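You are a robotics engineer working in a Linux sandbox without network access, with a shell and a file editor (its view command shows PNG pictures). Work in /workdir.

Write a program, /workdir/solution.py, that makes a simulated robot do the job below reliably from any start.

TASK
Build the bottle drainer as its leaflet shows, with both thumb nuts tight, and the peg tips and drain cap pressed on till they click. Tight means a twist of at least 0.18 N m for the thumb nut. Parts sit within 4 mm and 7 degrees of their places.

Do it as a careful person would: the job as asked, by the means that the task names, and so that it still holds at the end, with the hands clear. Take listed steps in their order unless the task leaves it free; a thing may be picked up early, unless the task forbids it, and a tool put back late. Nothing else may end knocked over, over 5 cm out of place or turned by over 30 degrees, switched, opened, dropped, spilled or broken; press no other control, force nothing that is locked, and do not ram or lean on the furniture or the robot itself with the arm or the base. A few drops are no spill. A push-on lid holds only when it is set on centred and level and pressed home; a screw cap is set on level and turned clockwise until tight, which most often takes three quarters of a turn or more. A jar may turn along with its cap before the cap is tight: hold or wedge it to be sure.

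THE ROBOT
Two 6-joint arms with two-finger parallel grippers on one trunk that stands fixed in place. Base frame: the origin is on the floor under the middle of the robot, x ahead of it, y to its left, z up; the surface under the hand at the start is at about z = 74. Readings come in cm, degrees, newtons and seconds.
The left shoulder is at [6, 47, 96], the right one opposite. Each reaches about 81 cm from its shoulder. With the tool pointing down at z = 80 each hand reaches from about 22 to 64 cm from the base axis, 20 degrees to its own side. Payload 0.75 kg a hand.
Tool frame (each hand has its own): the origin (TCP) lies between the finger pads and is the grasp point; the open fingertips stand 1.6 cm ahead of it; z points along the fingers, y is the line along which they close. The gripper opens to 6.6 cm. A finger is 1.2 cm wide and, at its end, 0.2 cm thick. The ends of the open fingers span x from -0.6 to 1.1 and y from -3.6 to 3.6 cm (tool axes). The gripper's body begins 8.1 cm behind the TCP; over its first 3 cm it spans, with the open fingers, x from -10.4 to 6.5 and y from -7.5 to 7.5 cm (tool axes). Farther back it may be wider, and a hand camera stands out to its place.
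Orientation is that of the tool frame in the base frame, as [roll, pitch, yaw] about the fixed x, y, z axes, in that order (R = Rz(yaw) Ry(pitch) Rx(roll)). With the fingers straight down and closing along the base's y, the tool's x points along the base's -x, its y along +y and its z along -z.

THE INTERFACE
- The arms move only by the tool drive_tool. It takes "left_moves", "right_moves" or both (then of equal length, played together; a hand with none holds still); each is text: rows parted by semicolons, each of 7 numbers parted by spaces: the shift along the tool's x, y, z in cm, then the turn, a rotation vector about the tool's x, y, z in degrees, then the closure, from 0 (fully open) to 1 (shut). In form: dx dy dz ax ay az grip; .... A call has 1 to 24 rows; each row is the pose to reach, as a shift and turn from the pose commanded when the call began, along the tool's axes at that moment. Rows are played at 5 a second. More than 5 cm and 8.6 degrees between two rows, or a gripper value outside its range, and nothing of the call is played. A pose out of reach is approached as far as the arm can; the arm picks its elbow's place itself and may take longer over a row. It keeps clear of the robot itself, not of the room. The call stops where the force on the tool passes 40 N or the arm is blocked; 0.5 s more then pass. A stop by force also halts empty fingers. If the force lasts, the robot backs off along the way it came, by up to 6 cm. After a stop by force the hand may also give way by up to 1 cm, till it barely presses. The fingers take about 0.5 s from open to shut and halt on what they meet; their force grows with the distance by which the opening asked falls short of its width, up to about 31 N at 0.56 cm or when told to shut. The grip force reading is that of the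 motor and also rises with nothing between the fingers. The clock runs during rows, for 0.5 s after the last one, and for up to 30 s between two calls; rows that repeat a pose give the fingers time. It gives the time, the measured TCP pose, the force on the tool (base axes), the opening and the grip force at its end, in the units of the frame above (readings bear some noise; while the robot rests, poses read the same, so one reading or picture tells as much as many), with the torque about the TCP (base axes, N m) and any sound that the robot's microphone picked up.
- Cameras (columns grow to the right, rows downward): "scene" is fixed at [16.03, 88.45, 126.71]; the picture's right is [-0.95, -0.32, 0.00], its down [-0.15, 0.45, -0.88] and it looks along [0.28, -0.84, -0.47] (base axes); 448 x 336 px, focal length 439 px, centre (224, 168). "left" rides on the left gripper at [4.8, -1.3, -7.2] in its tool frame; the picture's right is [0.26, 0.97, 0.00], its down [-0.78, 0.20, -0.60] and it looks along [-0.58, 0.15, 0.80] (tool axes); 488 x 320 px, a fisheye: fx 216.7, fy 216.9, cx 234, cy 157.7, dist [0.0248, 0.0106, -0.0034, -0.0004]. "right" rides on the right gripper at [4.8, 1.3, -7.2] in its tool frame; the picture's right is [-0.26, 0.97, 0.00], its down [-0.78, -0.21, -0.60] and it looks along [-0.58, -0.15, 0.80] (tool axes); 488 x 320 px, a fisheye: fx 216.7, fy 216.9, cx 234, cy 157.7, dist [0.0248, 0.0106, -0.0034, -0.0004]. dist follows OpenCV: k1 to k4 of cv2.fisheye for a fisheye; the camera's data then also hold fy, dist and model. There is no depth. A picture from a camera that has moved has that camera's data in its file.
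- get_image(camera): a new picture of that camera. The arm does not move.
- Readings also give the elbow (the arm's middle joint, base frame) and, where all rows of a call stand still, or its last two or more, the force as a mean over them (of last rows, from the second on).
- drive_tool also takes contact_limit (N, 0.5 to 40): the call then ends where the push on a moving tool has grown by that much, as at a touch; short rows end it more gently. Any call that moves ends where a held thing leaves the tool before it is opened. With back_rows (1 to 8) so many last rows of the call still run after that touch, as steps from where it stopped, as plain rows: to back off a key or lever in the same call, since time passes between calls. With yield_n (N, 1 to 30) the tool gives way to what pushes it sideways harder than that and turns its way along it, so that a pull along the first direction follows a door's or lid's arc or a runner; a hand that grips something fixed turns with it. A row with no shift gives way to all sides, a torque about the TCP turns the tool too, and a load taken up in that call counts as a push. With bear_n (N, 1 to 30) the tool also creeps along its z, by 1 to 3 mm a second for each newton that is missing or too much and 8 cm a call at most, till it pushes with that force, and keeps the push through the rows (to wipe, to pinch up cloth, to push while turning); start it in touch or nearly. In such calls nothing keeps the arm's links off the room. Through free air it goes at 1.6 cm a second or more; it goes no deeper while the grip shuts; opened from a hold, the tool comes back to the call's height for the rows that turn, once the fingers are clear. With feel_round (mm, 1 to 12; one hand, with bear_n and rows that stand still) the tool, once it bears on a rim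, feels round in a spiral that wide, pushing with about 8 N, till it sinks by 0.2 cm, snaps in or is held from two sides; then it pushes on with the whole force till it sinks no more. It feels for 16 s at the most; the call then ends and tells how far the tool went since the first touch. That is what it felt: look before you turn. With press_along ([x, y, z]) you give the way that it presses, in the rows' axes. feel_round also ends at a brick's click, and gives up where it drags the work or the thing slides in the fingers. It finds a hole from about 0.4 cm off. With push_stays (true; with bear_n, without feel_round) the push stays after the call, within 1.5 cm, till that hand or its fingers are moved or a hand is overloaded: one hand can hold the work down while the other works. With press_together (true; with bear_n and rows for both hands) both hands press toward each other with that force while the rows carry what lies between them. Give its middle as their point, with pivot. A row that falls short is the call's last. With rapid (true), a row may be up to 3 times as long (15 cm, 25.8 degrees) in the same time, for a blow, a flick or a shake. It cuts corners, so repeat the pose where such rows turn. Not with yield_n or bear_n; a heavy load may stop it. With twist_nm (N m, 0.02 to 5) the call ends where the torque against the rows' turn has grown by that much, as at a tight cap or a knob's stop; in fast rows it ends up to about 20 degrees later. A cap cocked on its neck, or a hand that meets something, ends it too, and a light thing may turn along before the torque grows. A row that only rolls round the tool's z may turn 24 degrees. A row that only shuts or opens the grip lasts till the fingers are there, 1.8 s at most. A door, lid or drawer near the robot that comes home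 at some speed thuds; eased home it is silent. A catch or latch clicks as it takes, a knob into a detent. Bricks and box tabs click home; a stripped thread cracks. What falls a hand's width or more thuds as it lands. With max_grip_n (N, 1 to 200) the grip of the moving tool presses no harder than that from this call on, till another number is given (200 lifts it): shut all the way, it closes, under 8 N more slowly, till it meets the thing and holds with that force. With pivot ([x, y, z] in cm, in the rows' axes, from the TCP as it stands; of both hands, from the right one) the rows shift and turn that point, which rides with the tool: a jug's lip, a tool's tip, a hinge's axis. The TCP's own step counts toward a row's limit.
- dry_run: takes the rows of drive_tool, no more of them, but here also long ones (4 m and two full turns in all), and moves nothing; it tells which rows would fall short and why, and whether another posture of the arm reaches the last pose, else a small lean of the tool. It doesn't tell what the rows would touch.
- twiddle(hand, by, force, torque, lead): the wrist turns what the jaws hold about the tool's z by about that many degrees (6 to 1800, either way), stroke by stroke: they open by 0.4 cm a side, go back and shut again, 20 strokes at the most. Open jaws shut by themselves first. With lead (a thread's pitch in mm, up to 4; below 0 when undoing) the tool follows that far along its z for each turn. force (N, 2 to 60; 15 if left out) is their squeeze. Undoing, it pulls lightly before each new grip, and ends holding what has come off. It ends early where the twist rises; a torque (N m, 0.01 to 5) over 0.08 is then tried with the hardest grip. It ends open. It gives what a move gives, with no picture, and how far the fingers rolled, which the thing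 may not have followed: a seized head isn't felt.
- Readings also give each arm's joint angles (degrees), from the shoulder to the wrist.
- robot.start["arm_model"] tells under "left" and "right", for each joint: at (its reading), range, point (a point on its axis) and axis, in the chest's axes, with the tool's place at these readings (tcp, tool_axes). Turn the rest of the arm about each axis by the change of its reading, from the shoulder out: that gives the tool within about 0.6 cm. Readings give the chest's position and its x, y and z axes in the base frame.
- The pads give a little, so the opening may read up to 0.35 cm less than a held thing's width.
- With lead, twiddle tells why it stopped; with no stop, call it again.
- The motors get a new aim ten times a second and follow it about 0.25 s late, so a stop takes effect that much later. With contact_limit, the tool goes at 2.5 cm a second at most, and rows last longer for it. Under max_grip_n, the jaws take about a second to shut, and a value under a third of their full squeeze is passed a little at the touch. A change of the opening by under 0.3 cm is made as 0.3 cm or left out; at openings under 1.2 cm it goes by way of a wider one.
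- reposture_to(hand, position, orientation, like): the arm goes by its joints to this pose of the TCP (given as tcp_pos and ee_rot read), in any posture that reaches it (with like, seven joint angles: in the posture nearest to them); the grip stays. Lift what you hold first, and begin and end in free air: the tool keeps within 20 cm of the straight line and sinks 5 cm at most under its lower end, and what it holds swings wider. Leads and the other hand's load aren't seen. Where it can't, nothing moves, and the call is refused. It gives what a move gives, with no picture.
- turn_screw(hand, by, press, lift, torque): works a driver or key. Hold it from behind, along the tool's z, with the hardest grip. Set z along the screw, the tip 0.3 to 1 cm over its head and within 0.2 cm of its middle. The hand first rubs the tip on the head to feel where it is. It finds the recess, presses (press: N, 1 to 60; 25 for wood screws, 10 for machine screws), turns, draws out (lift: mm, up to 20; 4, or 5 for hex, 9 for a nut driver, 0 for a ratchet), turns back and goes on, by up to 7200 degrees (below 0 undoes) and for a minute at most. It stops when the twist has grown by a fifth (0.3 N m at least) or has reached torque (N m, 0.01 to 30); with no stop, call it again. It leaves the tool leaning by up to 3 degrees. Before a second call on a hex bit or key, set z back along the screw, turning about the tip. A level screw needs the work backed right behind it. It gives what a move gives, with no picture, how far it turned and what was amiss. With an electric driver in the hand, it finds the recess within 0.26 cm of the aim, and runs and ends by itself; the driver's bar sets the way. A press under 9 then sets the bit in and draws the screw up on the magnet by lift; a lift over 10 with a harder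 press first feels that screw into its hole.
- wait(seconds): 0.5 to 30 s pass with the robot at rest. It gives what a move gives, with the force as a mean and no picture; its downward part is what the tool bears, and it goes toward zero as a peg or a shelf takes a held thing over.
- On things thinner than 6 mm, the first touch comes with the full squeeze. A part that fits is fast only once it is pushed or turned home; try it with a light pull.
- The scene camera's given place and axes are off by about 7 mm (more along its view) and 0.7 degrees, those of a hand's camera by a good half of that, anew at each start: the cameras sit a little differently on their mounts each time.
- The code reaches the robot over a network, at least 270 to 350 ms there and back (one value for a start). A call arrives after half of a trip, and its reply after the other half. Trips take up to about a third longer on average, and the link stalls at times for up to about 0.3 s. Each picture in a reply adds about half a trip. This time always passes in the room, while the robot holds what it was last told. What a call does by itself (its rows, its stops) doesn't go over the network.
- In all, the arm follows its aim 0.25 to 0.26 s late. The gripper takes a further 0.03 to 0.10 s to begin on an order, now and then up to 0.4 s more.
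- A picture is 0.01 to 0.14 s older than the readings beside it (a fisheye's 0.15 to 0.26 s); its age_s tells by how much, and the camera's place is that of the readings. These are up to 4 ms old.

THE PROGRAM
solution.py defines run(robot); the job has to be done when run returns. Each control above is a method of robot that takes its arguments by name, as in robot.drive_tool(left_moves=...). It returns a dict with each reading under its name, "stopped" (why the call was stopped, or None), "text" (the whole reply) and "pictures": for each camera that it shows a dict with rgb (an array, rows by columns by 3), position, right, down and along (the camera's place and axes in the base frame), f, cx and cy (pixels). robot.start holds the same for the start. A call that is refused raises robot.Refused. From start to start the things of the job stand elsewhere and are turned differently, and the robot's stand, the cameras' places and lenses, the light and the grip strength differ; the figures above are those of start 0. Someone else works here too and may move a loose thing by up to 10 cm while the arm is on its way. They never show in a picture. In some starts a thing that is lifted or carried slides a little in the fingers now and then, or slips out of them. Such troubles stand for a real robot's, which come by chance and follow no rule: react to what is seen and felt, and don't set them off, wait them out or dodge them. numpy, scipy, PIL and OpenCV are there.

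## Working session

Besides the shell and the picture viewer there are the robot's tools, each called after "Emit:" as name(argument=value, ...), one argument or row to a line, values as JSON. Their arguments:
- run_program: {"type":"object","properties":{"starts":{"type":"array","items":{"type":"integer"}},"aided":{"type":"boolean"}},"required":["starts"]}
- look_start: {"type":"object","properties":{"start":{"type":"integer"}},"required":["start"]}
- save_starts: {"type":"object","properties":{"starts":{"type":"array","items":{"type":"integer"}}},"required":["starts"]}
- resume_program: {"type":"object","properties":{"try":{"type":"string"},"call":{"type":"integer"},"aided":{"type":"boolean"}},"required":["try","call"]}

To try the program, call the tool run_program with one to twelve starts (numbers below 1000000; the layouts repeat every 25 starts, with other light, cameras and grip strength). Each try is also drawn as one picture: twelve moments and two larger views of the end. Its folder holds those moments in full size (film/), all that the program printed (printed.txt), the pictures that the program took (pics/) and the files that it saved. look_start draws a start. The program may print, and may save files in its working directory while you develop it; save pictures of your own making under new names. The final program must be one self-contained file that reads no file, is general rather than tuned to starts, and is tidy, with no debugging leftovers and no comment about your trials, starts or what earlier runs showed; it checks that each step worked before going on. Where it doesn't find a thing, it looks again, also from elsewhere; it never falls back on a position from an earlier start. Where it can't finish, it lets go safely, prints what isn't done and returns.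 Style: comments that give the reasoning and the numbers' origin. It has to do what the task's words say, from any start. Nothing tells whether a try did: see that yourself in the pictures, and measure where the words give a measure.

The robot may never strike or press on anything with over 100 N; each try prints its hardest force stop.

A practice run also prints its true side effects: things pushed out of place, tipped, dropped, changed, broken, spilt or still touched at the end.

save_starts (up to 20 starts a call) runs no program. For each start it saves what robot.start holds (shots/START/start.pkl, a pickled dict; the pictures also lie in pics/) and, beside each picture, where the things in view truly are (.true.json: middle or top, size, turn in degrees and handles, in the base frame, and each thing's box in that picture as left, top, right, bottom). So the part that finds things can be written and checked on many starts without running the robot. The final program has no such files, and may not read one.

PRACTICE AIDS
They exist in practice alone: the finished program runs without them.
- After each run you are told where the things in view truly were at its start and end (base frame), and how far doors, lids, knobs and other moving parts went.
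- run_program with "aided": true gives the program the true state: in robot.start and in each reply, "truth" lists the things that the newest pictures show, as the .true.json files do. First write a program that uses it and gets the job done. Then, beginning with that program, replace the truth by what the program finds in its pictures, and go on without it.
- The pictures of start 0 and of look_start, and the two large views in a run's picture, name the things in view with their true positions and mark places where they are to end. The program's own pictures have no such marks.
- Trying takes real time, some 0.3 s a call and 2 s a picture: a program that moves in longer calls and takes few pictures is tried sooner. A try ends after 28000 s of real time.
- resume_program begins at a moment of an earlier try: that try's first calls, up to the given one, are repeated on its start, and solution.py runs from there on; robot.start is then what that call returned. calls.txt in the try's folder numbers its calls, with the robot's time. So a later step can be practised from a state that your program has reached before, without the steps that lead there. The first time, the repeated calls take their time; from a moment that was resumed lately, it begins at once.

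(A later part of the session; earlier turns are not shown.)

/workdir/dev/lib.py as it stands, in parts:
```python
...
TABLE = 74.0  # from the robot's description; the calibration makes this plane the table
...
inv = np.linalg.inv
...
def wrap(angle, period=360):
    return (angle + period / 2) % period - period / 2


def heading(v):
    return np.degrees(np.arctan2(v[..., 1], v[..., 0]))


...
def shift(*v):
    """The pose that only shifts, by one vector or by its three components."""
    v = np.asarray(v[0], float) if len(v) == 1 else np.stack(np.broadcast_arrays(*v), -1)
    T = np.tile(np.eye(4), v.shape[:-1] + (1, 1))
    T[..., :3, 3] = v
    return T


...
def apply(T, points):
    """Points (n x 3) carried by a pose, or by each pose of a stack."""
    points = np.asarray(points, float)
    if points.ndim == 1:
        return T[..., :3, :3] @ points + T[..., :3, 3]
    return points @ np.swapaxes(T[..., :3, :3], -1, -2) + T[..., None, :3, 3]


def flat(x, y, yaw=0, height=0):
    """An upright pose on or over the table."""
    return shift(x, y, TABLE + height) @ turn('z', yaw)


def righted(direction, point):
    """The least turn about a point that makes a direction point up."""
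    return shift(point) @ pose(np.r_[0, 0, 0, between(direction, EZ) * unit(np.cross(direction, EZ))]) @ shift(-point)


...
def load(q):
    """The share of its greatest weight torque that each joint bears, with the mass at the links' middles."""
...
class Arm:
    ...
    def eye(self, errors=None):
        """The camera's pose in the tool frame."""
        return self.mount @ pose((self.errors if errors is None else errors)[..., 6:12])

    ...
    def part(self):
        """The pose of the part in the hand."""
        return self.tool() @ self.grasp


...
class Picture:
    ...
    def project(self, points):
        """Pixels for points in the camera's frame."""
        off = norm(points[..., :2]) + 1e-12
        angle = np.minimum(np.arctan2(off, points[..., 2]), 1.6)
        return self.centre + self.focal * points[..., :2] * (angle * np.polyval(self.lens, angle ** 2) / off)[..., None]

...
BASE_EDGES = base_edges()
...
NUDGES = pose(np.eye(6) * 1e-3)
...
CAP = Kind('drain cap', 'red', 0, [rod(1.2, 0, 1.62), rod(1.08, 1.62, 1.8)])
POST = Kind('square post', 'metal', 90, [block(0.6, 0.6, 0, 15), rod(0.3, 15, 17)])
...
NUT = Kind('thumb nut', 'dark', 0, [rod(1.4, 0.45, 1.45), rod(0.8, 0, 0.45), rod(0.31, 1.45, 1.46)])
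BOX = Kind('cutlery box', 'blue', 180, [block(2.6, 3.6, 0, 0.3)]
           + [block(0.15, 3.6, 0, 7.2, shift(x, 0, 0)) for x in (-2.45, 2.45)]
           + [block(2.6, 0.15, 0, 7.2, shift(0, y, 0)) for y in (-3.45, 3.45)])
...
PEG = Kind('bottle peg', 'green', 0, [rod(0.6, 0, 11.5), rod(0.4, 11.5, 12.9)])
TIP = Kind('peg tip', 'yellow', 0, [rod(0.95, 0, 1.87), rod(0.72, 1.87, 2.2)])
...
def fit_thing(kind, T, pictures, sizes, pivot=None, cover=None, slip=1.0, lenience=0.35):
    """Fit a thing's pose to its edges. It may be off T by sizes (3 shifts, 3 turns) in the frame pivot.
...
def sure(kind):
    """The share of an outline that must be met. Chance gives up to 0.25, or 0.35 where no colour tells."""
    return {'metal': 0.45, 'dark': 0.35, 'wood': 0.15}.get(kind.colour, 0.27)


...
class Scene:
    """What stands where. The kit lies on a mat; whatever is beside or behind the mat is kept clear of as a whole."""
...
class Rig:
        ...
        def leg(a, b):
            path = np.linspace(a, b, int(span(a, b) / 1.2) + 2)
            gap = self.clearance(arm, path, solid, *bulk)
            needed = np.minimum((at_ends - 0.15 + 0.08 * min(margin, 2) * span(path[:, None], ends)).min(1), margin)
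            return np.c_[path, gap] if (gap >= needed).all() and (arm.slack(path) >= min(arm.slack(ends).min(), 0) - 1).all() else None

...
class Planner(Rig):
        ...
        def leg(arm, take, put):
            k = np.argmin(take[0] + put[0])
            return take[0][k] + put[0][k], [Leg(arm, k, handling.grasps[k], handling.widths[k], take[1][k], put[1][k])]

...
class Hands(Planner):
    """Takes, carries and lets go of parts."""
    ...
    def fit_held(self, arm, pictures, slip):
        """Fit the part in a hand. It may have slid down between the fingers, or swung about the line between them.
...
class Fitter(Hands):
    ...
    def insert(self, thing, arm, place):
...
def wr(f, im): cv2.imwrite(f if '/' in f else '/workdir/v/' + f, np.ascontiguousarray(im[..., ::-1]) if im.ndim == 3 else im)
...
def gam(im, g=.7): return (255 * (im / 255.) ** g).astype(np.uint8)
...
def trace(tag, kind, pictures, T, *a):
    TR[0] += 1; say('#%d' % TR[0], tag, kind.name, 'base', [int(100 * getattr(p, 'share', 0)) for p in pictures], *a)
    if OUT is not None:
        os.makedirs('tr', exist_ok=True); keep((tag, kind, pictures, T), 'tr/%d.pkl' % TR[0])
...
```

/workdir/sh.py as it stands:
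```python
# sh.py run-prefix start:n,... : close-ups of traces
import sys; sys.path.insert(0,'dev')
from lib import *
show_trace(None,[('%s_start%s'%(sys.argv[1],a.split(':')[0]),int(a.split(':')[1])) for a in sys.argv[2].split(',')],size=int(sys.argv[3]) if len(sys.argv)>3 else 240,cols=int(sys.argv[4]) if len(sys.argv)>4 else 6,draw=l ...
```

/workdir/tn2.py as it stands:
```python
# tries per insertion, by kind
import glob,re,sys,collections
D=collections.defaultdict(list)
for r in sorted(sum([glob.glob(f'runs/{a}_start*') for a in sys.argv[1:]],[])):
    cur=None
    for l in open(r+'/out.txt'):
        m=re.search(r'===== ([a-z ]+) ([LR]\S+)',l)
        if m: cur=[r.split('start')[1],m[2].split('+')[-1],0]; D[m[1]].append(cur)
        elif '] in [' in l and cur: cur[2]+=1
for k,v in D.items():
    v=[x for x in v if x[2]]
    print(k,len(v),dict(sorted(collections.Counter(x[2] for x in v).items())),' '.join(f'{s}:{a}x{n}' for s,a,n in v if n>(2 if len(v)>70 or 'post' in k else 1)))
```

```bash
cd /workdir; for s in 75 79 95; do echo "== $s"; grep -B9 -A2 -m2 "shifted too far" runs/018_start$s/out.txt | cut -c1-190; done; python tn2.py 018
```

```text
== 75
[769 1683s c58] in [-0.07  0.06  1.41] entry 2.50 [ 0.01 -0.15 -0.12] [0.06 0.1  0.6 ]
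[771 1686s c58] press 7 [-0.52 -0.05 -1.24]
[775 1694s c59] #67 sight bottle peg base [75] 1 share 0.72 unsure 0.210 off [-0.44  0.   -0.12 -0.13  1.76 -0.02]
[778 1704s c60] #68 sight bottle peg base [75, 52] 2 share 0.65 unsure 0.074 off [-0.4   0.07 -0.04  0.22  1.63  0.06]
[781 1712s c60] in [0.08 0.05 1.27] entry 2.50 [ 0.01 -0.    0.74] [0.04 0.05 0.24]
[783 1715s c60] press 7 [-0.42 -0.   -1.21]
[787 1723s c61] held [0.61 0.57 0.57 0.54 0.66]
[787 1723s c61] #69 sight bottle peg base [48] 1 share 0.61 unsure 0.246 off [-0.13  0.01  0.1   0.1   2.32  0.01]
[790 1732s c61] #70 sight bottle peg base [48, 78] 2 share 0.67 unsure 0.074 off [-0.36  0.06  0.01  0.32  2.71  0.06]
[791 1735s c62] TROUBLE fit the bottle peg has shifted too far in the fingers ['fit', 'insert', 'insert', 'enter']
[803 1768s c62] looked again [48.76 12.69 75.  ] []
[803 1768s c62] ===== bottle peg R46+L65 7.25
--
[898 1981s c76] press 7 [-0.54  0.07 -1.1 ]
[902 1988s c76] held [0.64 0.64 0.63 0.48 0.84]
[902 1988s c77] #87 sight bottle peg base [53] 1 share 0.84 unsure 0.198 off [-0.04  0.08  0.21  0.04 12.53  0.02]
[905 1998s c78] #88 sight bottle peg base [53, 70] 2 share 0.67 unsure 0.099 off [-0.47  0.09 -0.06  0.52  1.51  0.1 ]
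[908 2006s c78] in [-0.    0.11  0.91] entry 2.50 [-0.04  0.1   0.83] [0.18 0.19 0.78]
[910 2009s c78] press 7 [-0.37  0.13 -1.15]
[914 2017s c78] #89 sight bottle peg base [63] 1 share 0.78 unsure 0.239 off [-0.44  0.03 -0.02 -0.1   2.27 -0.01]
[918 2031s c79] #90 sight bottle peg base [63, 54] 2 share 0.65 unsure 0.103 off [-0.49 -0.04  0.1   1.06  1.71  0.13]
[921 2040s c80] #91 sight bottle peg base [63, 54, 69] 3 share 0.63 unsure 0.079 off [-0.44 -0.02  0.09  0.97  2.02  0.12]
[922 2043s c80] TROUBLE fit the bottle peg has shifted too far in the fingers ['fit', 'insert', 'insert', 'enter']
[933 2077s c81] looked again [49.    7.68 75.  ] []
[933 2077s c81] ===== bottle peg  inf
== 79
[1014 2552s c81] gripped 1.06 [ 0.21 -0.01  0.08]
[1021 2567s c82] held [0.64 0.66 0.69 0.67 0.64]
[1021 2567s c82] #97 sight bottle peg base [57, 65] 2 share 0.69 unsure 0.062 off [ 0.03  0.02 -1.33 -0.55 -2.13 -0.03]
[1024 2574s c82] in [0.18 0.13 1.37] entry 2.50 [-0.13  0.    0.21] [-0.01 -0.03  0.24]
[1026 2577s c82] press 7 [-0.48 -0.09 -1.05]
[1031 2590s c83] #98 sight bottle peg base [62, 57] 2 share 0.60 unsure 0.063 off [-0.22 -0.06 -0.03  0.75 -4.29  0.08]
[1034 2598s c83] in [0.05 0.12 1.36] entry 2.50 [-0.07  0.01  0.86] [-0.11 -0.02  0.11]
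[1036 2601s c83] press 7 [-0.47  0.02 -1.15]
[1040 2608s c83] #99 sight bottle peg base [64, 58] 2 share 0.64 unsure 0.065 off [-0.2  -0.01  0.01  0.17 -4.79  0.01]
[1041 2611s c83] TROUBLE fit the bottle peg has shifted too far in the fingers ['fit', 'insert', 'insert', 'enter']
[1052 2645s c84] looked again [50.99 -1.83 75.  ] []
[1052 2645s c84] ===== bottle peg  inf
== 95
[1295 3022s c103] in [0.1  0.12 1.27] entry 2.50 [ 0.08 -0.06  0.85] [0.06 0.01 0.3 ]
[1297 3026s c103] press 7 [-0.49 -0.06 -1.15]
[1302 3038s c104] #142 sight bottle peg base [59] 1 share 0.64 unsure 0.245 off [-0.27 -0.09 -0.07 -0.12  0.89 -0.03]
[1305 3048s c105] #143 sight bottle peg base [59, 65] 2 share 0.61 unsure 0.106 off [-0.22 -0.13 -0.08  0.    1.16 -0.02]
[1307 3051s c106] #144 sight bottle peg base [59, 65, 66] 3 share 0.60 unsure 0.097 off [-0.22 -0.12 -0.09  0.05  1.18 -0.01]
[1310 3058s c106] in [0.11 0.1  1.53] entry 2.50 [-0.    0.01  0.9 ] [0.   0.05 0.07]
[1312 3062s c106] press 7 [-0.53 -0.18 -1.33]
[1316 3070s c107] #145 sight bottle peg base [53, 65] 2 share 0.64 unsure 0.101 off [ 0.11  0.16  0.02 -0.17 -2.75 -0.01]
[1319 3080s c108] #146 sight bottle peg base [53, 65, 61] 3 share 0.63 unsure 0.070 off [-0.04  0.17  0.03 -0.38 -3.03 -0.03]
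[1320 3083s c108] TROUBLE fit the bottle peg has shifted too far in the fingers ['fit', 'insert', 'insert', 'enter']
[1333 3124s c108] looked again [54.45  4.64 75.  ] []
[1333 3124s c109] ===== bottle peg  inf
drain cap 12 {1: 11, 2: 1} 80:L20x2
square post 23 {1: 21, 2: 2} 
cross bar 11 {1: 10, 2: 1} 78:R45x2
thumb nut 25 {1: 22, 2: 1, 4: 2} 94:L40x2 95:R45x4 95:R45x4
cutlery box 12 {1: 9, 2: 3} 77:L45x2 78:R50x2 94:L25x2
divider 12 {1: 12} 
saucer hoop 48 {1: 48} 
bottle peg 50 {1: 40, 2: 6, 3: 3, 4: 1} 75:R50x2 75:R40x3 75:R25x2 79:R30x2 79:R25x2 83:R45x3 83:R40x2 83:R25x2 95:L45x4 95:R40x3
peg tip 45 {1: 43, 2: 2} 78:L50x2 79:L25x2
```

```bash
cd /workdir && cat > t47.py <<'E'
import glob,re,sys,collections,numpy as np
D=collections.defaultdict(list)
for f in glob.glob('runs/01[6-8]_start*/out.txt'):
    k=None
    for l in open(f):
        if '=====' in l: k=l.split('===== ')[1].split()[1] if 'divider' not in l else 'div'
        if m:=re.search(r'press 7 \[(.*)\]',l): D[k].append(float(m[1].split()[2]))
for k,v in D.items(): print(k,len(v),np.percentile(v,[0,3,10,25,50,75,90,100]).round(2))
E
python t47.py; grep -A14 "===== cross bar" runs/017_start70/out.txt | cut -c1-170 | head -30;  grep -B3 -A3 "TROUBLE" runs/018_start84/out.txt | cut -c1-170
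```

```text
post 64 [-1.03 -0.59 -0.37 -0.25 -0.1  -0.02  0.1   2.46]
bar 32 [-1.45 -0.7  -0.29 -0.23 -0.1   0.03  0.08  0.81]
box 32 [-0.37 -0.25 -0.23 -0.19 -0.15 -0.08 -0.03  0.4 ]
div 32 [-0.91 -0.36 -0.2  -0.15 -0.04  0.03  0.11  0.26]
hoop 123 [-1.18 -0.44 -0.38 -0.3  -0.23 -0.18 -0.13  0.26]
peg 140 [-1.4  -1.2  -0.83 -0.14 -0.04  0.09  0.21  1.81]
[205 495s c45] ===== cross bar L50 3.95
[208 507s c45] #21 take cross bar base [50] share 0.58 off [-0.03 -0.02 -0.01 -0.    0.   -0.29]
[211 512s c45] gripped 1.48 [ 0.02  0.02 -0.05]
[218 534s c46] #22 sight cross bar base [67, 77] 0.80:0.02 0.69:0.04 2 share 0.58 unsure 0.063 off [ 0.09  0.32 -0.46  1.53 -0.51 -0.16]
[221 541s c47] in [-0.   -0.09  1.29] entry 2.00 [0.08 0.08 0.39] [0.04 0.06 0.43]
[223 545s c47] press 7 [ 0.11 -0.09  0.81]
[227 550s c48] #23 sight cross bar base [51, 75] 0.82:0.03 0.71:0.03 2 share 0.45 unsure 0.063 off [0.18 0.15 0.09 1.01 3.98 0.93]
[230 558s c48] in [ 0.23 -0.12  1.49] entry 2.00 [-0.04  0.02  0.19] [0.01 0.   0.41]
[234 563s c49] #24 sight cross bar base [43, 73] 0.66:0.06 0.71:0.02 2 share 0.36 unsure 0.065 off [ 0.04 -0.04  0.27  0.22  0.49 -0.18]
[237 570s c49] in [ 0.11 -0.11  1.77] entry 2.00 [ 0.03 -0.01  0.86] [-0.08  0.08 -0.08]
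[241 574s c50] #25 sight cross bar base [46, 76] 0.68:0.13 0.75:0.02 2 share 0.40 unsure 0.066 off [-0.08  0.06 -0.06  0.12 -0.16 -0.56]
[244 581s c50] in [-0.   -0.14  1.69] entry 2.00 [ 0.15 -0.    0.83] [-0.02  0.06 -0.04]
[245 584s c50] TROUBLE fit the cross bar did not enter its seat ['fit', 'insert', 'enter']
[256 616s c50] looked again [61.19 10.67 90.  ] []
[256 616s c50] ===== cross bar L50 2.09
[262 636s c51] #26 sight cross bar base [46, 66] 0.57:0.12 0.77:0.07 2 share 0.35 unsure 0.085 off [-0.2   0.13 -0.04 -0.55  2.62 -0.95]
[265 643s c51] in [0.13 0.03 1.52] entry 2.00 [ 0.08 -0.04  0.67] [0.   0.12 0.03]
[269 649s c52] #27 sight cross bar base [47, 71] 0.52:0.03 0.59:0.05 2 share 0.30 unsure 0.108 off [-0.08  0.17  0.39 -0.04  1.53  1.64]
[272 658s c53] #28 sight cross bar base [47, 71, 63] 0.52:0.03 0.59:0.06 0.79:0.04 3 share 0.41 unsure 0.074 off [0.3  0.4  0.43 1.19 1.65 3.79]
[275 666s c53] in [0.08 0.04 0.87] entry 2.00 [ 0.01 -0.04  1.1 ] [-0.04  0.    0.3 ]
[277 669s c53] press 7 [-0.17 -0.32 -1.45]
[282 676s c53] #29 done cross bar base [-100, 68] share 0.12 [-0.    0.09  0.1 ] true None
[287 688s c54] #30 done cross bar base [57, 76] share 0.09 [-0.01 -0.1   0.36] true None
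[287 688s c54] TROUBLE fit the cross bar does not sit in its place ['fit', 'insert', 'confirm']
[305 738s c55] looked again [61.19 10.81 90.  ] []
[305 738s c55] ===== cross bar R20+L60 8.34
[308 748s c55] #31 take cross bar base [-100] share 0.05 off [-0.05 -0.06 -0.    0.    0.   -1.22]
[308 748s c55] TROUBLE fit the cross bar is not where it was ['fit', 'fetch', 'take']
[328 804s c57] looked again [ 61.62 -23.91  74.  ] ['cross bar']
[359 878s c60] looked again [ 61.62 -23.91  74.  ] ['cross bar']
[211 541s c54] #18 take thumb nut base [61] share 0.82 off [-0.04 -0.01 -0.   -0.   -0.    0.  ]
[214 547s c54] gripped 2.70 [ 0.03 -0.06 -0.11]
[222 571s c54] #19 take thumb nut base [51] share 0.61 off [ 0.05 -0.09 -0.   -0.    0.   -0.  ]
[225 577s c55] TROUBLE fit the thumb nut was not gripped ['fit', 'fetch', 'fetch', 'take', 'grip']
[242 625s c55] looked again [25.46  2.96 74.  ] []
[242 625s c57] ===== thumb nut L20 1.48
[244 633s c57] #20 take thumb nut base [55] share 0.68 off [-0.08  0.02  0.   -0.    0.    0.  ]
```

```bash
cd /workdir && grep -A60 -m1 "===== thumb nut R" runs/018_start95/out.txt | grep -v " held " | cut -c1-175 | head -46
```

```text
[215 513s c47] ===== thumb nut R5+L20 2.42
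[218 524s c47] #20 take thumb nut base [-100] share 0.75 off [ 0.1  -0.1  -0.01 -0.    0.   -0.  ]
[221 530s c47] gripped 2.65 [-0.   -0.06 -0.14]
[230 556s c48] #21 take thumb nut base [51] share 0.79 off [ 0.02 -0.25  0.   -0.    0.    0.  ]
[233 562s c48] gripped 2.67 [ 0.23  0.02 -0.  ]
[240 580s c48] #22 sight thumb nut base [72, 81] 0.67:0.05 0.83:0.05 2 share 0.89 unsure 0.052 off [ 0.06 -0.    0.02  0.14  0.45 -0.  ]
[243 586s c48] in [ 0.28 -0.25  0.54] entry 1.05 [0.05 0.   0.66] [ 0.07 -0.02  0.08]
[248 600s c49] #23 nut thumb nut base [-100] 0.82 [-0.09 -0.16  0.53] 0 [61.36 22.81]
[255 618s c49] twists [0 0 0 0 0 0] 4.56
[260 632s c49] #24 nut thumb nut base [-100] 0.72 [-0.06 -0.14  0.61] 0 [61.36 22.81]
[268 651s c49] twists [ 0.02  0.08 -0.1   0.06  0.04 -0.07] 2.63
[273 665s c49] #25 nut thumb nut base [-100] 0.67 [ 0.   -0.14  0.54] 132 [61.36 22.81]
[281 684s c49] twists [ 0.02  0.12  0.01  0.05 -0.01  0.03] 2.68
[286 698s c49] #26 nut thumb nut base [-100] 0.72 [-0.05 -0.12  0.51] 264 [61.36 22.81]
[294 716s c49] twists [ 0.03 -0.    0.04 -0.04 -0.01 -0.06] 2.58
[299 730s c49] #27 nut thumb nut base [-100] 0.73 [-0.05 -0.13  0.44] 396 [61.36 22.81]
[307 748s c49] twists [-0.03  0.08 -0.05  0.01  0.03  0.  ] 2.64
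[312 762s c49] #28 nut thumb nut base [-100] 0.74 [-0.03 -0.14  0.43] 528 [61.36 22.81]
[320 781s c50] twists [ 0.01  0.06 -0.02 -0.03  0.05 -0.05] 2.68
[325 795s c50] #29 nut thumb nut base [-100] 0.73 [-0.03 -0.16  0.41] 660 [61.36 22.81]
[333 814s c50] twists [ 0.03  0.11 -0.02  0.03  0.02  0.01] 2.57
[338 828s c50] #30 nut thumb nut base [-100] 0.68 [-0.03 -0.27  0.35] 792 [61.36 22.81]
[346 846s c50] twists [-0.01  0.13 -0.05  0.04  0.08 -0.  ] 2.66
[351 860s c50] #31 nut thumb nut base [-100] 0.76 [-0.06 -0.27  0.32] 924 [61.36 22.81]
[359 879s c50] twists [-0.01  0.15  0.03  0.02  0.02 -0.07] 2.66
[364 893s c50] #32 nut thumb nut base [-100] 0.69 [-0.09 -0.35  0.33] 1056 [61.36 22.81]
[372 912s c50] twists [ 0.02  0.13 -0.01  0.03  0.02 -0.04] 2.56
[377 926s c50] #33 nut thumb nut base [-100] 0.73 [-0.01 -0.22  0.26] 1188 [61.36 22.81]
[385 944s c50] twists [ 0.02  0.09 -0.07 -0.01  0.   -0.02] 2.67
[390 958s c50] #34 nut thumb nut base [-100] 0.72 [-0.07 -0.12  0.24] 1320 [61.36 22.81]
[398 976s c50] twists [-0.02  0.09  0.02 -0.04 -0.   -0.06] 2.65
[403 991s c51] #35 nut thumb nut base [-100] 0.69 [-0.   -0.12  0.2 ] 1452 [61.36 22.81]
[411 1009s c51] twists [-0.03  0.1  -0.03  0.03 -0.01 -0.04] 2.58
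[416 1023s c51] #36 nut thumb nut base [-100] 0.77 [-0.01 -0.13  0.13] 1584 [61.36 22.81]
[424 1042s c51] twists [-0.    0.11 -0.   -0.03  0.03 -0.01] 2.68
[429 1056s c51] #37 nut thumb nut base [-100] 0.71 [-0.02 -0.12  0.08] 1716 [61.36 22.81]
[433 1063s c51] twists [0.28 0.26] 2.57
[436 1068s c51] #38 nut thumb nut base [-100] 0.79 [-0.02 -0.12  0.16] 1744 [61.36 22.81]
[446 1088s c51] twists [ 0.18  0.09 -0.09  0.06  0.04  0.03 -0.14 -0.02] 2.65
[451 1103s c51] #39 nut thumb nut base [-100] 0.70 [-0.04 -0.16  0.08] 1876 [61.36 22.81]
[459 1121s c51] twists [ 0.01  0.11  0.04 -0.01  0.01 -0.03] 2.67
[464 1135s c51] #40 nut thumb nut base [-100] 0.72 [-0.07 -0.16  0.07] 2008 [61.36 22.81]
[472 1153s c51] twists [-0.01  0.08 -0.04  0.03  0.01 -0.01] 2.56
[477 1168s c52] #41 nut thumb nut base [-100] 0.81 [ 0.   -0.16 -0.01] 2140 [61.36 22.81]
[481 1176s c52] twists [0.31 0.29] 2.57
[484 1181s c52] #42 nut thumb nut base [-100] 0.73 [-0.06 -0.16 -0.  ] 2168 [61.36 22.81]
```

```bash
cd /workdir && grep -A70 -m1 "===== thumb nut .*R45" runs/018_start95/out.txt | grep -v " held " | sed 's/thumb nut//; s/ c[0-9]*\]/]/' | cut -c1-165 | head -38; grep -A6 -m1 "===== thumb nut .*L40" runs/018_start94/out.txt | cut -c1-170
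```

```text
[494 1196s] =====  R45 2.66
[497 1203s] #43 take  base [57] share 0.73 off [-0.05  0.17  0.02 -0.   -0.    0.  ]
[500 1209s] gripped 2.57 [ 0.04 -0.08  0.09]
[506 1225s] #44 sight  base [-100, -100] 0.49:0.38 0.65:0.71 2 share 0.76 unsure 0.050 off [-0.21 -0.14  0.4   0.01  1.86 -0.07]
[509 1232s] in [0.18 0.27 0.8 ] entry 1.05 [0.06 0.14 0.36] [-0.04  0.08 -0.22]
[513 1236s] #45 sight  base [-100, -100] 0.58:0.49 0.63:0.67 2 share 0.66 unsure 0.054 off [ 0.15  0.07 -0.04  0.01  0.14  0.03]
[516 1243s] in [0.27 0.25 1.15] entry 1.05 [0.13 0.1  0.61] [ 0.02 -0.02  0.12]
[520 1247s] #46 sight  base [-100, -100] 0.57:0.45 0.57:0.70 2 share 0.66 unsure 0.052 off [-0.07 -0.11  0.1   0.08  0.03 -0.05]
[523 1254s] in [0.27 0.35 0.89] entry 1.05 [0.01 0.01 0.84] [0.05 0.18 0.3 ]
[527 1259s] #47 sight  base [-100, -100] 0.62:0.49 0.60:0.71 2 share 0.68 unsure 0.053 off [ 0.04  0.1  -0.07 -0.01  0.1   0.04]
[530 1266s] in [0.14 0.27 1.18] entry 1.05 [0.01 0.06 0.25] [-0.02  0.05  0.27]
[531 1268s] TROUBLE fit the  did not enter its seat ['fit', 'insert', 'insert', 'enter']
[542 1301s] looked again [62.03 -0.91 91.  ] []
[542 1301s] =====  R45 1.56
[547 1314s] #48 sight  base [-100, -100] 0.77:0.14 0.64:0.11 2 share 0.66 unsure 0.055 off [-0.52  0.17  0.06  0.06  0.08  0.06]
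[550 1321s] in [0.27 0.22 1.22] entry 1.05 [ 0.11 -0.02  0.47] [ 0.15 -0.05  0.21]
[554 1327s] #49 sight  base [-100, -100] 0.67:0.25 0.79:0.16 2 share 0.73 unsure 0.055 off [-0.12 -0.1  -0.04 -0.01  0.03 -0.01]
[557 1334s] in [0.2  0.2  1.21] entry 1.05 [0.02 0.06 0.18] [-0.07  0.02  0.15]
[561 1339s] #50 sight  base [-100, -100] 0.72:0.20 0.83:0.07 2 share 0.68 unsure 0.058 off [-0.    0.08 -0.01 -0.02  0.11  0.  ]
[564 1345s] in [0.21 0.22 1.22] entry 1.05 [0.1  0.01 0.41] [-0.01  0.07  0.17]
[568 1350s] #51 sight  base [-100, -100] 0.68:0.30 0.79:0.14 2 share 0.70 unsure 0.056 off [-0.02 -0.14 -0.04  0.02 -0.15 -0.  ]
[571 1357s] in [0.51 0.1  1.11] entry 1.05 [0.02 0.08 0.7 ] [0.09 0.01 0.12]
[572 1361s] TROUBLE fit the  did not enter its seat ['fit', 'insert', 'insert', 'enter']
[596 1433s] looked again [ 41.88 -18.78  74.  ] []
[596 1433s] =====  R50 3.47
[599 1441s] #52 take  base [54] share 0.66 off [ 0.25  0.14  0.02  0.   -0.   -0.  ]
[602 1447s] gripped 2.58 [-0.01 -0.12 -0.09]
[609 1468s] #53 sight  base [-100, 71] 0.81:0.15 0.63:0.06 2 share 0.68 unsure 0.055 off [-0.28  0.08 -0.    0.08 -3.76  0.04]
[612 1476s] in [0.23 0.22 0.5 ] entry 1.05 [-0.19  0.    0.47] [0.15 0.02 0.91]
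[618 1489s] #54 nut  base [65] 0.76 [-0.09  0.37  0.62] 0 [61.33 -1.53]
[622 1500s] twists [0 0 0] 4.58
[626 1509s] #55 nut  base [68] 0.73 [-0.02  0.44  0.6 ] 0 [61.35 -1.44]
[631 1521s] twists [0.03 0.02 0.06] 2.68
[635 1531s] #56 nut  base [67] 0.69 [-0.11  0.04  0.64] 52 [61.33 -1.39]
[640 1542s] twists [0.04 0.26 0.36] 2.56
[644 1552s] #57 nut  base [68] 0.60 [-0.2  -0.06  0.62] 104 [61.32 -1.41]
[650 1564s] twists [0.17 0.08 0.02 0.04] 2.65
[654 1573s] #58 nut  base [69] 0.67 [-0.16 -0.08  0.59] 156 [61.28 -1.48]
[459 1068s c47] ===== thumb nut L40 2.33
[461 1074s c47] #42 take thumb nut base [54] share 0.84 off [-0.09 -0.03  0.    0.   -0.    0.  ]
[464 1080s c47] gripped 2.62 [ 0.14  0.04 -0.16]
[470 1095s c48] #43 sight thumb nut base [-100, -100] 0.64:0.18 0.83:0.08 2 share 0.62 unsure 0.056 off [-0.02 -0.12 -0.04  0.05 -0.63 -0.04]
[473 1102s c48] in [ 0.27 -0.14  0.77] entry 1.05 [ 0.11 -0.06  1.05] [ 0.05 -0.08 -0.27]
[477 1107s c49] #44 sight thumb nut base [-100, -100] 0.78:0.16 0.81:0.05 2 share 0.79 unsure 0.048 off [ 0.23  0.03  0.05  0.33 -1.06  0.02]
[480 1115s c49] in [ 0.34 -0.28  0.56] entry 1.05 [-0.06  0.05 -0.15] [ 0.12 -0.13  0.96]
```

```bash
cd /workdir && python sh.py 018 95:44,95:45,95:48,95:49,95:50,95:53 300 4
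```

```text
(no output)
```

View /workdir/v/a.png

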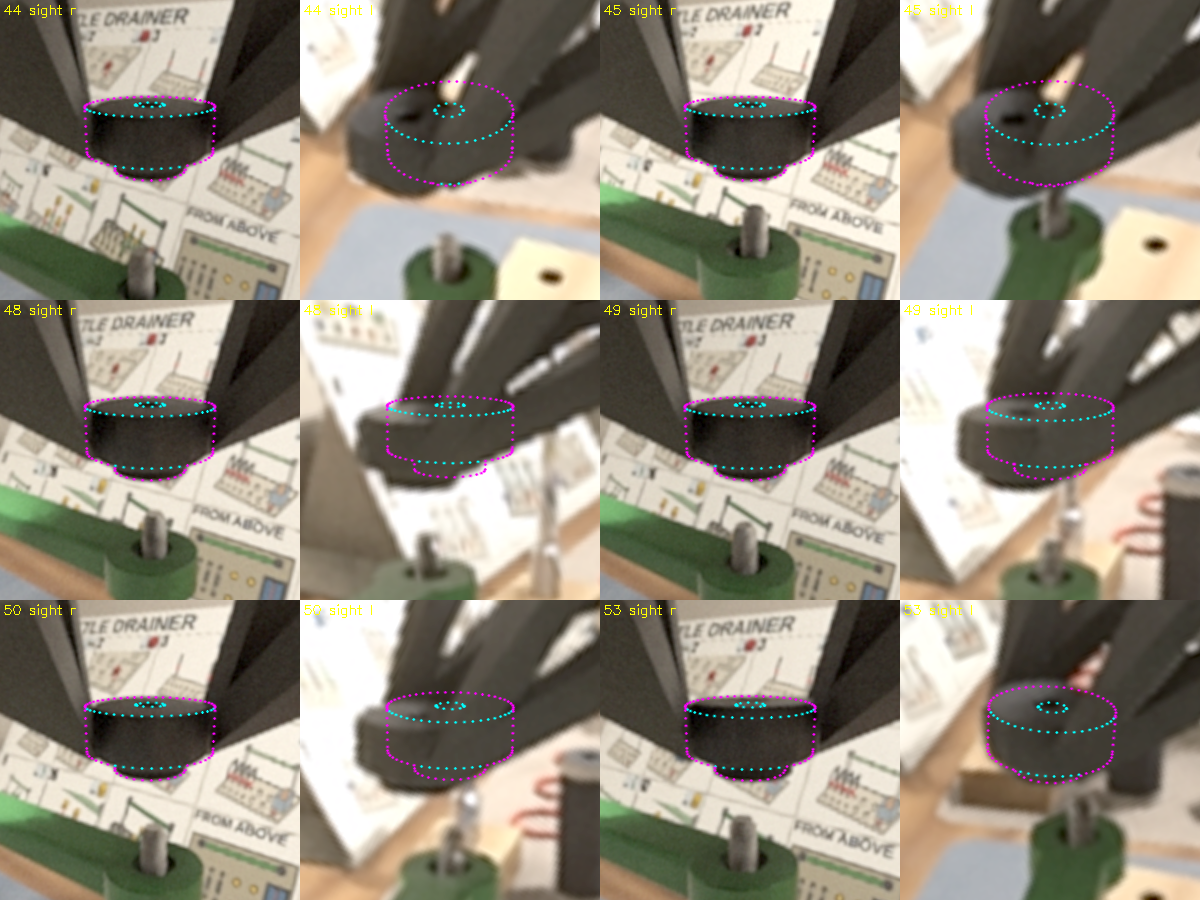

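```bash
cd /workdir && cat > t48.py <<'E'
import sys,glob,re; sys.path.insert(0,'dev')
from lib import *
R=[]
for run in sorted(glob.glob('runs/018_start*'))[int(sys.argv[1])::2]:
    last=None
    for l in open(run+'/out.txt'):
        if m:=re.search(r'#(\d+) sight',l): last=int(m[1])
        if (m:=re.search(r'\] in \[(.*?)\] entry ([\d.]+)',l)) and last:
            off=np.array(m[1].split(),float); e=float(m[2]); ok=off[2]<e-.3*min(e,2)
            tag,kind,pics,T=pickle.load(open(f'{run}/tr/{last}.pkl','rb'))
            if len(pics)>1 and pics[0].arm.side!=pics[1].arm.side and kind in (NUT,TIP,CAP,PEG,BOX,POST):
                P=T[:3,3]; sight=inv(righted(pics[0].camera[:3,3]-P,P))@shift(P)
                T2,sh,d=fit_thing(kind,T,pics[1:],(.03,.03,.5,0,0,0),sight,None,.3)
                R.append((kind.name,run[-2:],last,ok,pics[0].share,(inv(sight)@T2)[2,3],sh,np.sqrt(d[2,2])))
            last=None
pickle.dump(R,open('/tmp/r%s.pkl'%sys.argv[1],'wb'))
E
python t48.py 0 & python t48.py 1; wait; python - <<'E'
import pickle,numpy as np
R=pickle.load(open('/tmp/r0.pkl','rb'))+pickle.load(open('/tmp/r1.pkl','rb'))
for k in sorted({r[0] for r in R}):
    for s in (1,0):
        a=np.array([r[5] for r in R if r[0]==k and r[3] and (r[4]>.42)==s])
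        print(k,'sighted' if s else 'blind','ok',len(a),len(a) and np.percentile(a,[0,10,50,90,100]).round(2),'fail',['%s:%d %.2f'%(r[1],r[2],r[5]) for r in R if r[0]==k and not r[3] and (r[4]>.42)==s])
f=open('runs/018_start95/spy.pkl','rb'); last=None
while 1:
    n,name,kw,o=pickle.load(f)
    if n>660: break
    b=[t for t in o.get('truth') or [] if t['name']=='drainer base']
    if b and n>230 and (c:=(tuple(b[0]['centre'][:2]),b[0]['yaw']))!=last: print(n,c,end='; '); last=c
E
```

```text
bottle peg sighted ok 40 [-0.07  0.01  0.04  0.15  0.47] fail ['75:93 -0.01', '79:91 0.67', '83:84 0.22']
bottle peg blind ok 0 0 fail []
cutlery box sighted ok 12 [-0.15 -0.06  0.04  0.1   0.13] fail ['77:80 0.02', '94:80 0.08']
cutlery box blind ok 0 0 fail []
drain cap sighted ok 11 [0.02 0.03 0.05 0.14 0.16] fail ['80:8 0.05']
drain cap blind ok 0 0 fail []
peg tip sighted ok 40 [-0.05  0.    0.02  0.05  0.14] fail ['79:110 0.01']
peg tip blind ok 5 [0.01 0.01 0.02 0.03 0.03] fail ['78:124 0.01']
square post sighted ok 5 [-0.03 -0.    0.04  0.11  0.12] fail ['82:11 0.04']
square post blind ok 0 0 fail []
thumb nut sighted ok 19 [-0.06 -0.03 -0.01  0.02  0.04] fail []
thumb nut blind ok 4 [-0.04 -0.03 -0.01 -0.01 -0.01] fail ['94:43 -0.01', '95:44 0.49', '95:45 -0.76', '95:46 -0.74', '95:47 -0.79', '95:48 -0.72', '95:49 -0.68', '95:50 -0.75', '95:51 -0.71']
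231 ((54.0, 10.5), -90.0); 
```

```bash
cd /workdir && cat > t49.py <<'E'
import sys,glob,re; sys.path.insert(0,'dev')
from lib import *
for n in (44,45,47,48,49,51,53):
    tag,kind,pics,T=pickle.load(open(f'runs/018_start95/tr/{n}.pkl','rb')); p=pics[0]; a=p.arm
    tool=p.camera@inv(a.eye())
    print(n,'nom',inv(a.leg.grasp)[:3,3],'fit in cam tool',(inv(tool)@T)[:3,3],'cam moved',[(x.camera-x.arm.tool(x.q)@x.arm.eye())[:3,3] for x in pics],'T',T[:3,3],'q',p.q.round(),pics[1].q.round())
E
python t49.py; sed -n '/^def sighting_weights/,$p' src/c_base.py
```

```text
44 nom [1.02 0.   2.07] fit in cam tool [1.19 0.11 1.49] cam moved [array([ 0.35,  0.02, -0.04]), array([ 0.71, -0.03,  0.06])] T [61.98 -1.18 93.95] q [38. 53. 36.  6. 46. -8.] [-30.  39.  49. -30.  53.  82.]
45 nom [1.02 0.   2.07] fit in cam tool [1.2  0.11 1.46] cam moved [array([ 0.45,  0.2 , -0.01]), array([0.63, 0.19, 0.  ])] T [62.05 -0.75 92.76] q [38. 53. 39.  6. 42. -9.] [-30.  39.  51. -30.  51.  83.]
47 nom [1.02 0.   2.07] fit in cam tool [1.21 0.12 1.44] cam moved [array([ 0.46,  0.15, -0.  ]), array([0.65, 0.17, 0.02])] T [61.96 -0.72 92.86] q [38. 52. 40.  6. 41. -9.] [-30.  39.  51. -30.  51.  83.]
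48 nom [1.02 0.   2.07] fit in cam tool [1.19 0.1  1.49] cam moved [array([-0.08, -0.09,  0.09]), array([-0.05, -0.04,  0.08])] T [60.82 -1.49 93.38] q [ 38.  49.  46.   8.  39. -11.] [-27.  30.  79. -69.  31.  79.]
49 nom [1.02 0.   2.07] fit in cam tool [1.2  0.11 1.46] cam moved [array([-0.  , -0.23,  0.25]), array([-0.05, -0.12,  0.1 ])] T [61.37 -1.41 93.55] q [ 38.  51.  42.   7.  40. -11.] [-28.  31.  78. -66.  31. 120.]
51 nom [1.02 0.   2.07] fit in cam tool [1.2  0.12 1.46] cam moved [array([-0.04, -0.26, -0.  ]), array([-0.1 , -0.09,  0.05])] T [61.59 -1.33 93.93] q [ 38.  51.  41.   7.  41. -10.] [-28.  31.  77. -66.  32. 119.]
53 nom [1.12 0.   1.99] fit in cam tool [1.01 0.06 1.79] cam moved [array([-0.14,  0.01,  0.01]), array([-0.  ,  0.05, -0.02])] T [62.08 -0.73 92.8 ] q [ 38.  51.  44.   9.  36. -12.] [-28.  32.  77. -67.  30. 165.]
def sighting_weights(information):
    """Weights for a sighting; neighbouring edge points err together, so each counts as 1.5 pixels unsure."""
    covariance = inv(information / 1.5 ** 2 + 1e-2 * np.eye(6)) + np.diag(MODEL_NOISE ** 2)
    return np.linalg.cholesky(inv(covariance)).T
```

```bash
cd /workdir && cat > t49.py <<'E'
import sys,glob,re; sys.path.insert(0,'dev')
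from lib import *
L=lambda n: pickle.load(open(f'runs/018_start95/tr/{n}.pkl','rb'))
q=L(48)[2][0].q
for n in (20,22,43,44,48,52,53,54,58,70,80):
    tag,kind,pics,T=L(n)
    for p in pics:
        if p.arm.side=='right':
            B=p.arm.tool(p.q)@p.arm.eye()@p.sighting[0] if p.sighting else np.eye(4)
            print(n,tag,'tool@48',p.arm.tool(q)[:3,3],'base seen',B[:3,3],'%.1f'%heading(B[:3,0]),'post',apply(B,(11.98,7.39,17)),p.q.round())
p=L(43)[2][0]; im=gam(p.rgb).copy(); im=cv2.resize(im,None,fx=2,fy=2)
for u in p.project(apply(p.sighting[0],BASE_EDGES[:,0])): cv2.circle(im,tuple(np.int32(u*2+.5)),1,(255,0,255),-1)
wr('a.png',im)
E
python t49.py; sed -n '/^# -* calibration/,/^def sighting_weights/p' src/c_base.py
```

```text
20 take tool@48 [60.73 -1.66 95.15] base seen [0. 0. 0.] 0.0 post [11.98  7.39 17.  ] [ 35.  30.  98.  -5.  56. 128.]
22 sight tool@48 [60.74 -1.67 95.15] base seen [53.97 10.85 73.99] -89.9 post [61.38 -1.07 91.03] [ 40.  50.  60.  94.  32. -14.]
43 take tool@48 [60.75 -1.68 95.16] base seen [54.46 10.92 74.21] -90.9 post [61.57 -1.16 91.25] [ 61.  32. 114. -70.  48. 132.]
44 sight tool@48 [60.75 -1.68 95.16] base seen [0. 0. 0.] 0.0 post [11.98  7.39 17.  ] [38. 53. 36.  6. 46. -8.]
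48 sight tool@48 [60.74 -1.67 95.16] base seen [0. 0. 0.] 0.0 post [11.98  7.39 17.  ] [ 38.  49.  46.   8.  39. -11.]
52 take tool@48 [60.75 -1.68 95.14] base seen [52.36 10.66 74.32] -87.6 post [60.59 -1.07 91.12] [ 63.  34. 113. -76.  52. 138.]
53 sight tool@48 [60.75 -1.68 95.15] base seen [0. 0. 0.] 0.0 post [11.98  7.39 17.  ] [ 38.  51.  44.   9.  36. -12.]
54 nut tool@48 [60.75 -1.68 95.15] base seen [53.99 10.55 73.9 ] -90.1 post [61.26 -1.53 90.88] [ 30.  43.  55.  39.  45. -54.]
58 nut tool@48 [60.75 -1.69 95.15] base seen [53.94 10.59 73.94] -90.2 post [61.2  -1.39 91.  ] [ 33.  53.  43.  36.  46. -50.]
70 nut tool@48 [60.75 -1.69 95.15] base seen [53.93 10.59 74.  ] -90.2 post [61.22 -1.4  91.03] [ 32.  53.  43.  36.  45. -50.]
80 nut tool@48 [60.75 -1.69 95.14] base seen [53.95 10.59 73.98] -90.3 post [61.22 -1.44 90.99] [ 33.  55.  39.  34.  47. -48.]
# ---------------------------------------------------------------- calibration
# The hands truly lie "2 to 6 degrees" and the cameras some millimetres off their readings. Each picture of
# the base tells where the camera really was, and from these the errors of joints, mounts and shoulders follow.
ERROR_SIZES = np.repeat([4, 4, 0.45, 0.5, 0.35, 0.3], 3)
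MODEL_NOISE = np.repeat([0.03, 0.1], 3)  # what this model leaves unexplained in a camera's pose


def calibrate(arms, sightings, stands):
    """Fit the arms' errors and the base's stands (x, y, yaw) to sightings: (arm, q, stand, pose, weights)."""
    which = np.array([arms.index(sighting[0]) for sighting in sightings])
    q, stand, seen, weights = map(np.array, list(zip(*sightings))[1:])
    columns = np.c_[18 * which[:, None] + np.arange(18), 36 + 3 * stand[:, None] + np.arange(3)]

    def misses(own):
        cameras = np.empty(own.shape[:-1] + (4, 4))
        for k, arm in enumerate(arms):
            if (its := which == k).any():
                cameras[:, its] = arm.tool(q[its], own[:, its, :18]) @ arm.eye(own[:, its, :18])
        miss = six(inv(cameras) @ flat(*np.moveaxis(own[..., 18:], -1, 0)) @ inv(seen))
        return np.einsum('nij,mnj->nim', weights, miss)

    x = np.concatenate([arm.errors for arm in arms] + list(stands))
    prior = np.r_[np.tile(ERROR_SIZES, 2) ** -2.0, np.zeros(len(x) - 36)]
    for _ in range(4):
        nudged = misses(x[columns] + 1e-3 * np.eye(22, 21)[:, None])
        miss = nudged[..., -1]
        J = (nudged[..., :-1] - miss[..., None]) / 1e-3 @ np.eye(len(x))[columns]
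        trust = np.ones(len(miss))
        for _ in range(8):  # a sighting that disagrees with the rest is a false fit and fades out
            trusted = (J * trust[:, None, None]).reshape(-1, len(x)).T
            step = -np.linalg.solve(trusted @ J.reshape(-1, len(x)) + np.diag(prior + 1e-6),
                                    trusted @ miss.ravel() + prior * x)
            trust = 1 / (1 + (norm(miss + J @ step) / 5) ** 2)
        x = x + step
        if abs(step).max() < 0.2:
            break
    arms[0].errors, arms[1].errors, stands[:] = x[:18], x[18:36], list(x[36:].reshape(-1, 3))


def sighting_weights(information):
```

View /workdir/v/a.png

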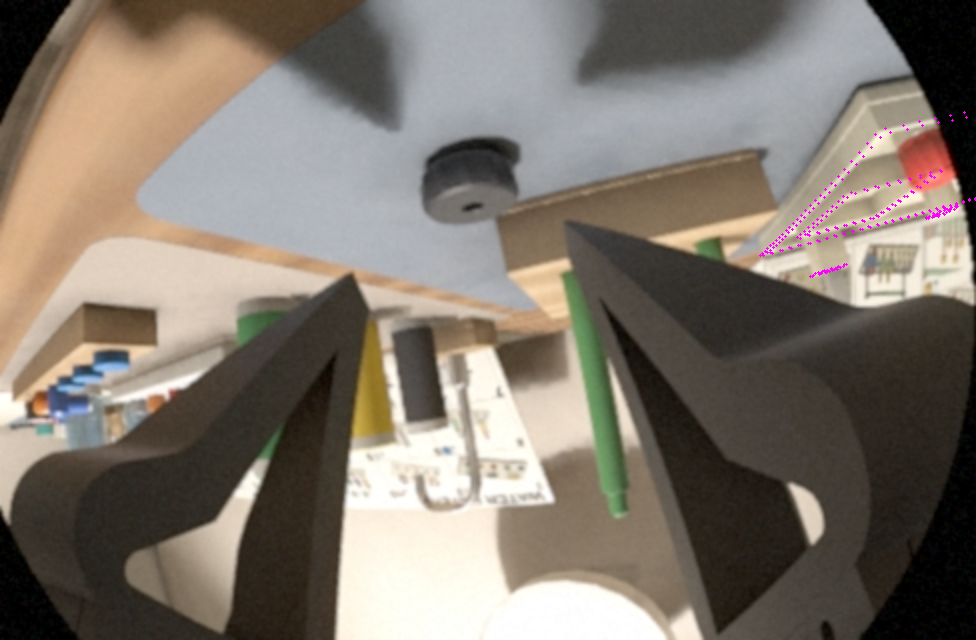

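```bash
cd /workdir && cat > t50.py <<'E'
import sys,glob,re; sys.path.insert(0,'dev')
import lib
from lib import *
lib.say=lambda *a:None
R=[];S=[]
H=Hands.__new__(Hands); H.scene=Scene(); H.scene.base.pose=flat(500,0)
for run in sorted(glob.glob('runs/018_start*'))[int(sys.argv[1])::2]:
    last=None; tr={}; f=open(run+'/spy.pkl','rb'); b=None
    try:
        while 1:
            n,name,kw,o=pickle.load(f); b=([t for t in o.get('truth') or [] if t['name']=='drainer base'] or [b])[0]; tr[n]=b
    except EOFError: pass
    for l in open(run+'/out.txt'):
        if m:=re.search(r'^\[(\d+).*#(\d+) (take|nut|sight)',l):
            for p in pickle.load(open(f'{run}/tr/{m[2]}.pkl','rb'))[2][:1]:
                if p.sighting:
                    seen,W=p.sighting; B=p.arm.tool(p.q)@p.arm.eye()@seen; t=tr[int(m[1])]
                    J=(apply(NUDGES@seen,np.zeros(3))-seen[:3,3])/1e-3; sg=np.sqrt(np.trace(J.T@inv(W.T@W)@J))
                    S.append((int(run[-2:]),int(m[2]),p.share,sg,*(B[:2,3]-t['centre'][:2]),wrap(heading(B[:3,0])-t['yaw']),p.camera[2,3]-TABLE))
        if m:=re.search(r'#(\d+) sight',l): last=int(m[1])
        if (m:=re.search(r'\] in \[(.*?)\] entry ([\d.]+)',l)) and last:
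            off=np.array(m[1].split(),float); e=float(m[2]); ok=off[2]<e-.3*min(e,2)
            tag,kind,pics,T=pickle.load(open(f'{run}/tr/{last}.pkl','rb'))
            if len(pics)>1 and pics[0].arm.side!=pics[1].arm.side and kind in (NUT,TIP,CAP,PEG):
                a=pics[0].arm; P=a.part()[:3,3]; sight=inv(righted(pics[0].camera[:3,3]-P,P))@shift(P)
                T2,sh,d=fit_thing(kind,a.part(),pics[1:],(.15,.15,.5,0,0,0),sight,None,.3)
                if sh>sure(kind): a.grasp=inv(a.tool())@T2
                T3,sh3=H.fit_held(a,pics,.3)[:2]
                R.append((kind.name,run[-2:],last,ok,(T3-T)[:3,3],sh3))
            last=None
pickle.dump((R,S),open('/tmp/r%s.pkl'%sys.argv[1],'wb'))
E
python t50.py 0 & python t50.py 1; wait; cat > t51.py <<'E'
import pickle,numpy as np
np.set_printoptions(precision=2,suppress=True)
A=[pickle.load(open('/tmp/r%d.pkl'%k,'rb')) for k in (0,1)]; R=A[0][0]+A[1][0]; S=np.array(A[0][1]+A[1][1])
for k in sorted({r[0] for r in R}):
    a=np.array([np.hypot(*r[4][:2]) for r in R if r[0]==k and r[3]])
    print(k,'ok',len(a),np.percentile(a,[50,90,100]),'fail',['%s:%d %s'%(r[1],r[2],r[4]) for r in R if r[0]==k and not r[3]])
for s in set(S[:,0]): S[S[:,0]==s,4:7]-=np.median(S[S[:,0]==s,4:7],0)
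e=np.hypot(S[:,4],S[:,5])
for lo,hi in zip([0,.1,.12,.15,.2,.3,.5],[.1,.12,.15,.2,.3,.5,9]):
    m=(S[:,3]>=lo)&(S[:,3]<hi); print(lo,m.sum(),m.any() and np.percentile(e[m],[50,90,100]))
print(S[e>.4])
E
python t51.py
```

```text
bottle peg ok 40 [0.   0.14 0.5 ] fail ['75:93 [0.12 0.27 0.52]', '79:91 [-0.18 -0.13  0.52]', '83:84 [ 0.54  1.1  -0.01]']
drain cap ok 11 [0.   0.02 0.02] fail ['80:8 [-0.  0.  0.]']
peg tip ok 45 [0.   0.01 0.23] fail ['79:110 [ 0. -0. -0.]', '78:124 [-0.01 -0.01 -0.01]']
thumb nut ok 23 [0.   0.01 0.15] fail ['94:43 [ 0.01 -0.   -0.  ]', '95:44 [0. 0. 0.]', '95:45 [ 0.69  0.48 -0.13]', '95:46 [ 0.61  0.46 -0.11]', '95:47 [ 0.71  0.52 -0.13]', '95:48 [ 0.57  0.43 -0.1 ]', '95:49 [ 0.56  0.44 -0.1 ]', '95:50 [ 0.6   0.46 -0.1 ]', '95:51 [ 0.57  0.42 -0.09]']
0 64 [0.05 0.12 0.2 ]
0.1 81 [0.06 0.12 0.19]
0.12 154 [0.05 0.11 0.2 ]
0.15 125 [0.09 0.23 0.44]
0.2 189 [0.05 0.19 0.77]
0.3 41 [0.09 0.22 0.4 ]
0.5 57 [0.06 0.42 1.56]
[[ 77.    99.     0.68   0.2   -0.4   -0.16  -1.06  17.9 ]
 [ 83.     5.     0.46   0.28   0.6   -0.13  -0.53  10.87]
 [ 83.    19.     0.39   1.73  -0.52  -0.73   1.23   8.77]
 [ 83.    89.     0.57   0.28  -0.04  -0.65   0.14  12.41]
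 [ 76.    95.     0.88   1.33  -0.59   0.63   0.56  19.8 ]
 [ 78.   111.     0.42   1.17  -0.34   0.25  -0.99  22.97]
 [ 80.    19.     0.7    1.06   0.32   0.98   0.22  14.71]
 [ 82.    95.     0.54   0.29   0.03   0.77   0.2   21.27]
 [ 84.    77.     0.73   1.04  -0.39  -0.18   1.65  22.52]
 [ 95.    43.     0.58   0.73   0.53   0.27  -0.76   6.86]
 [ 95.    52.     0.55   1.04  -1.56   0.     2.56   5.7 ]]
```

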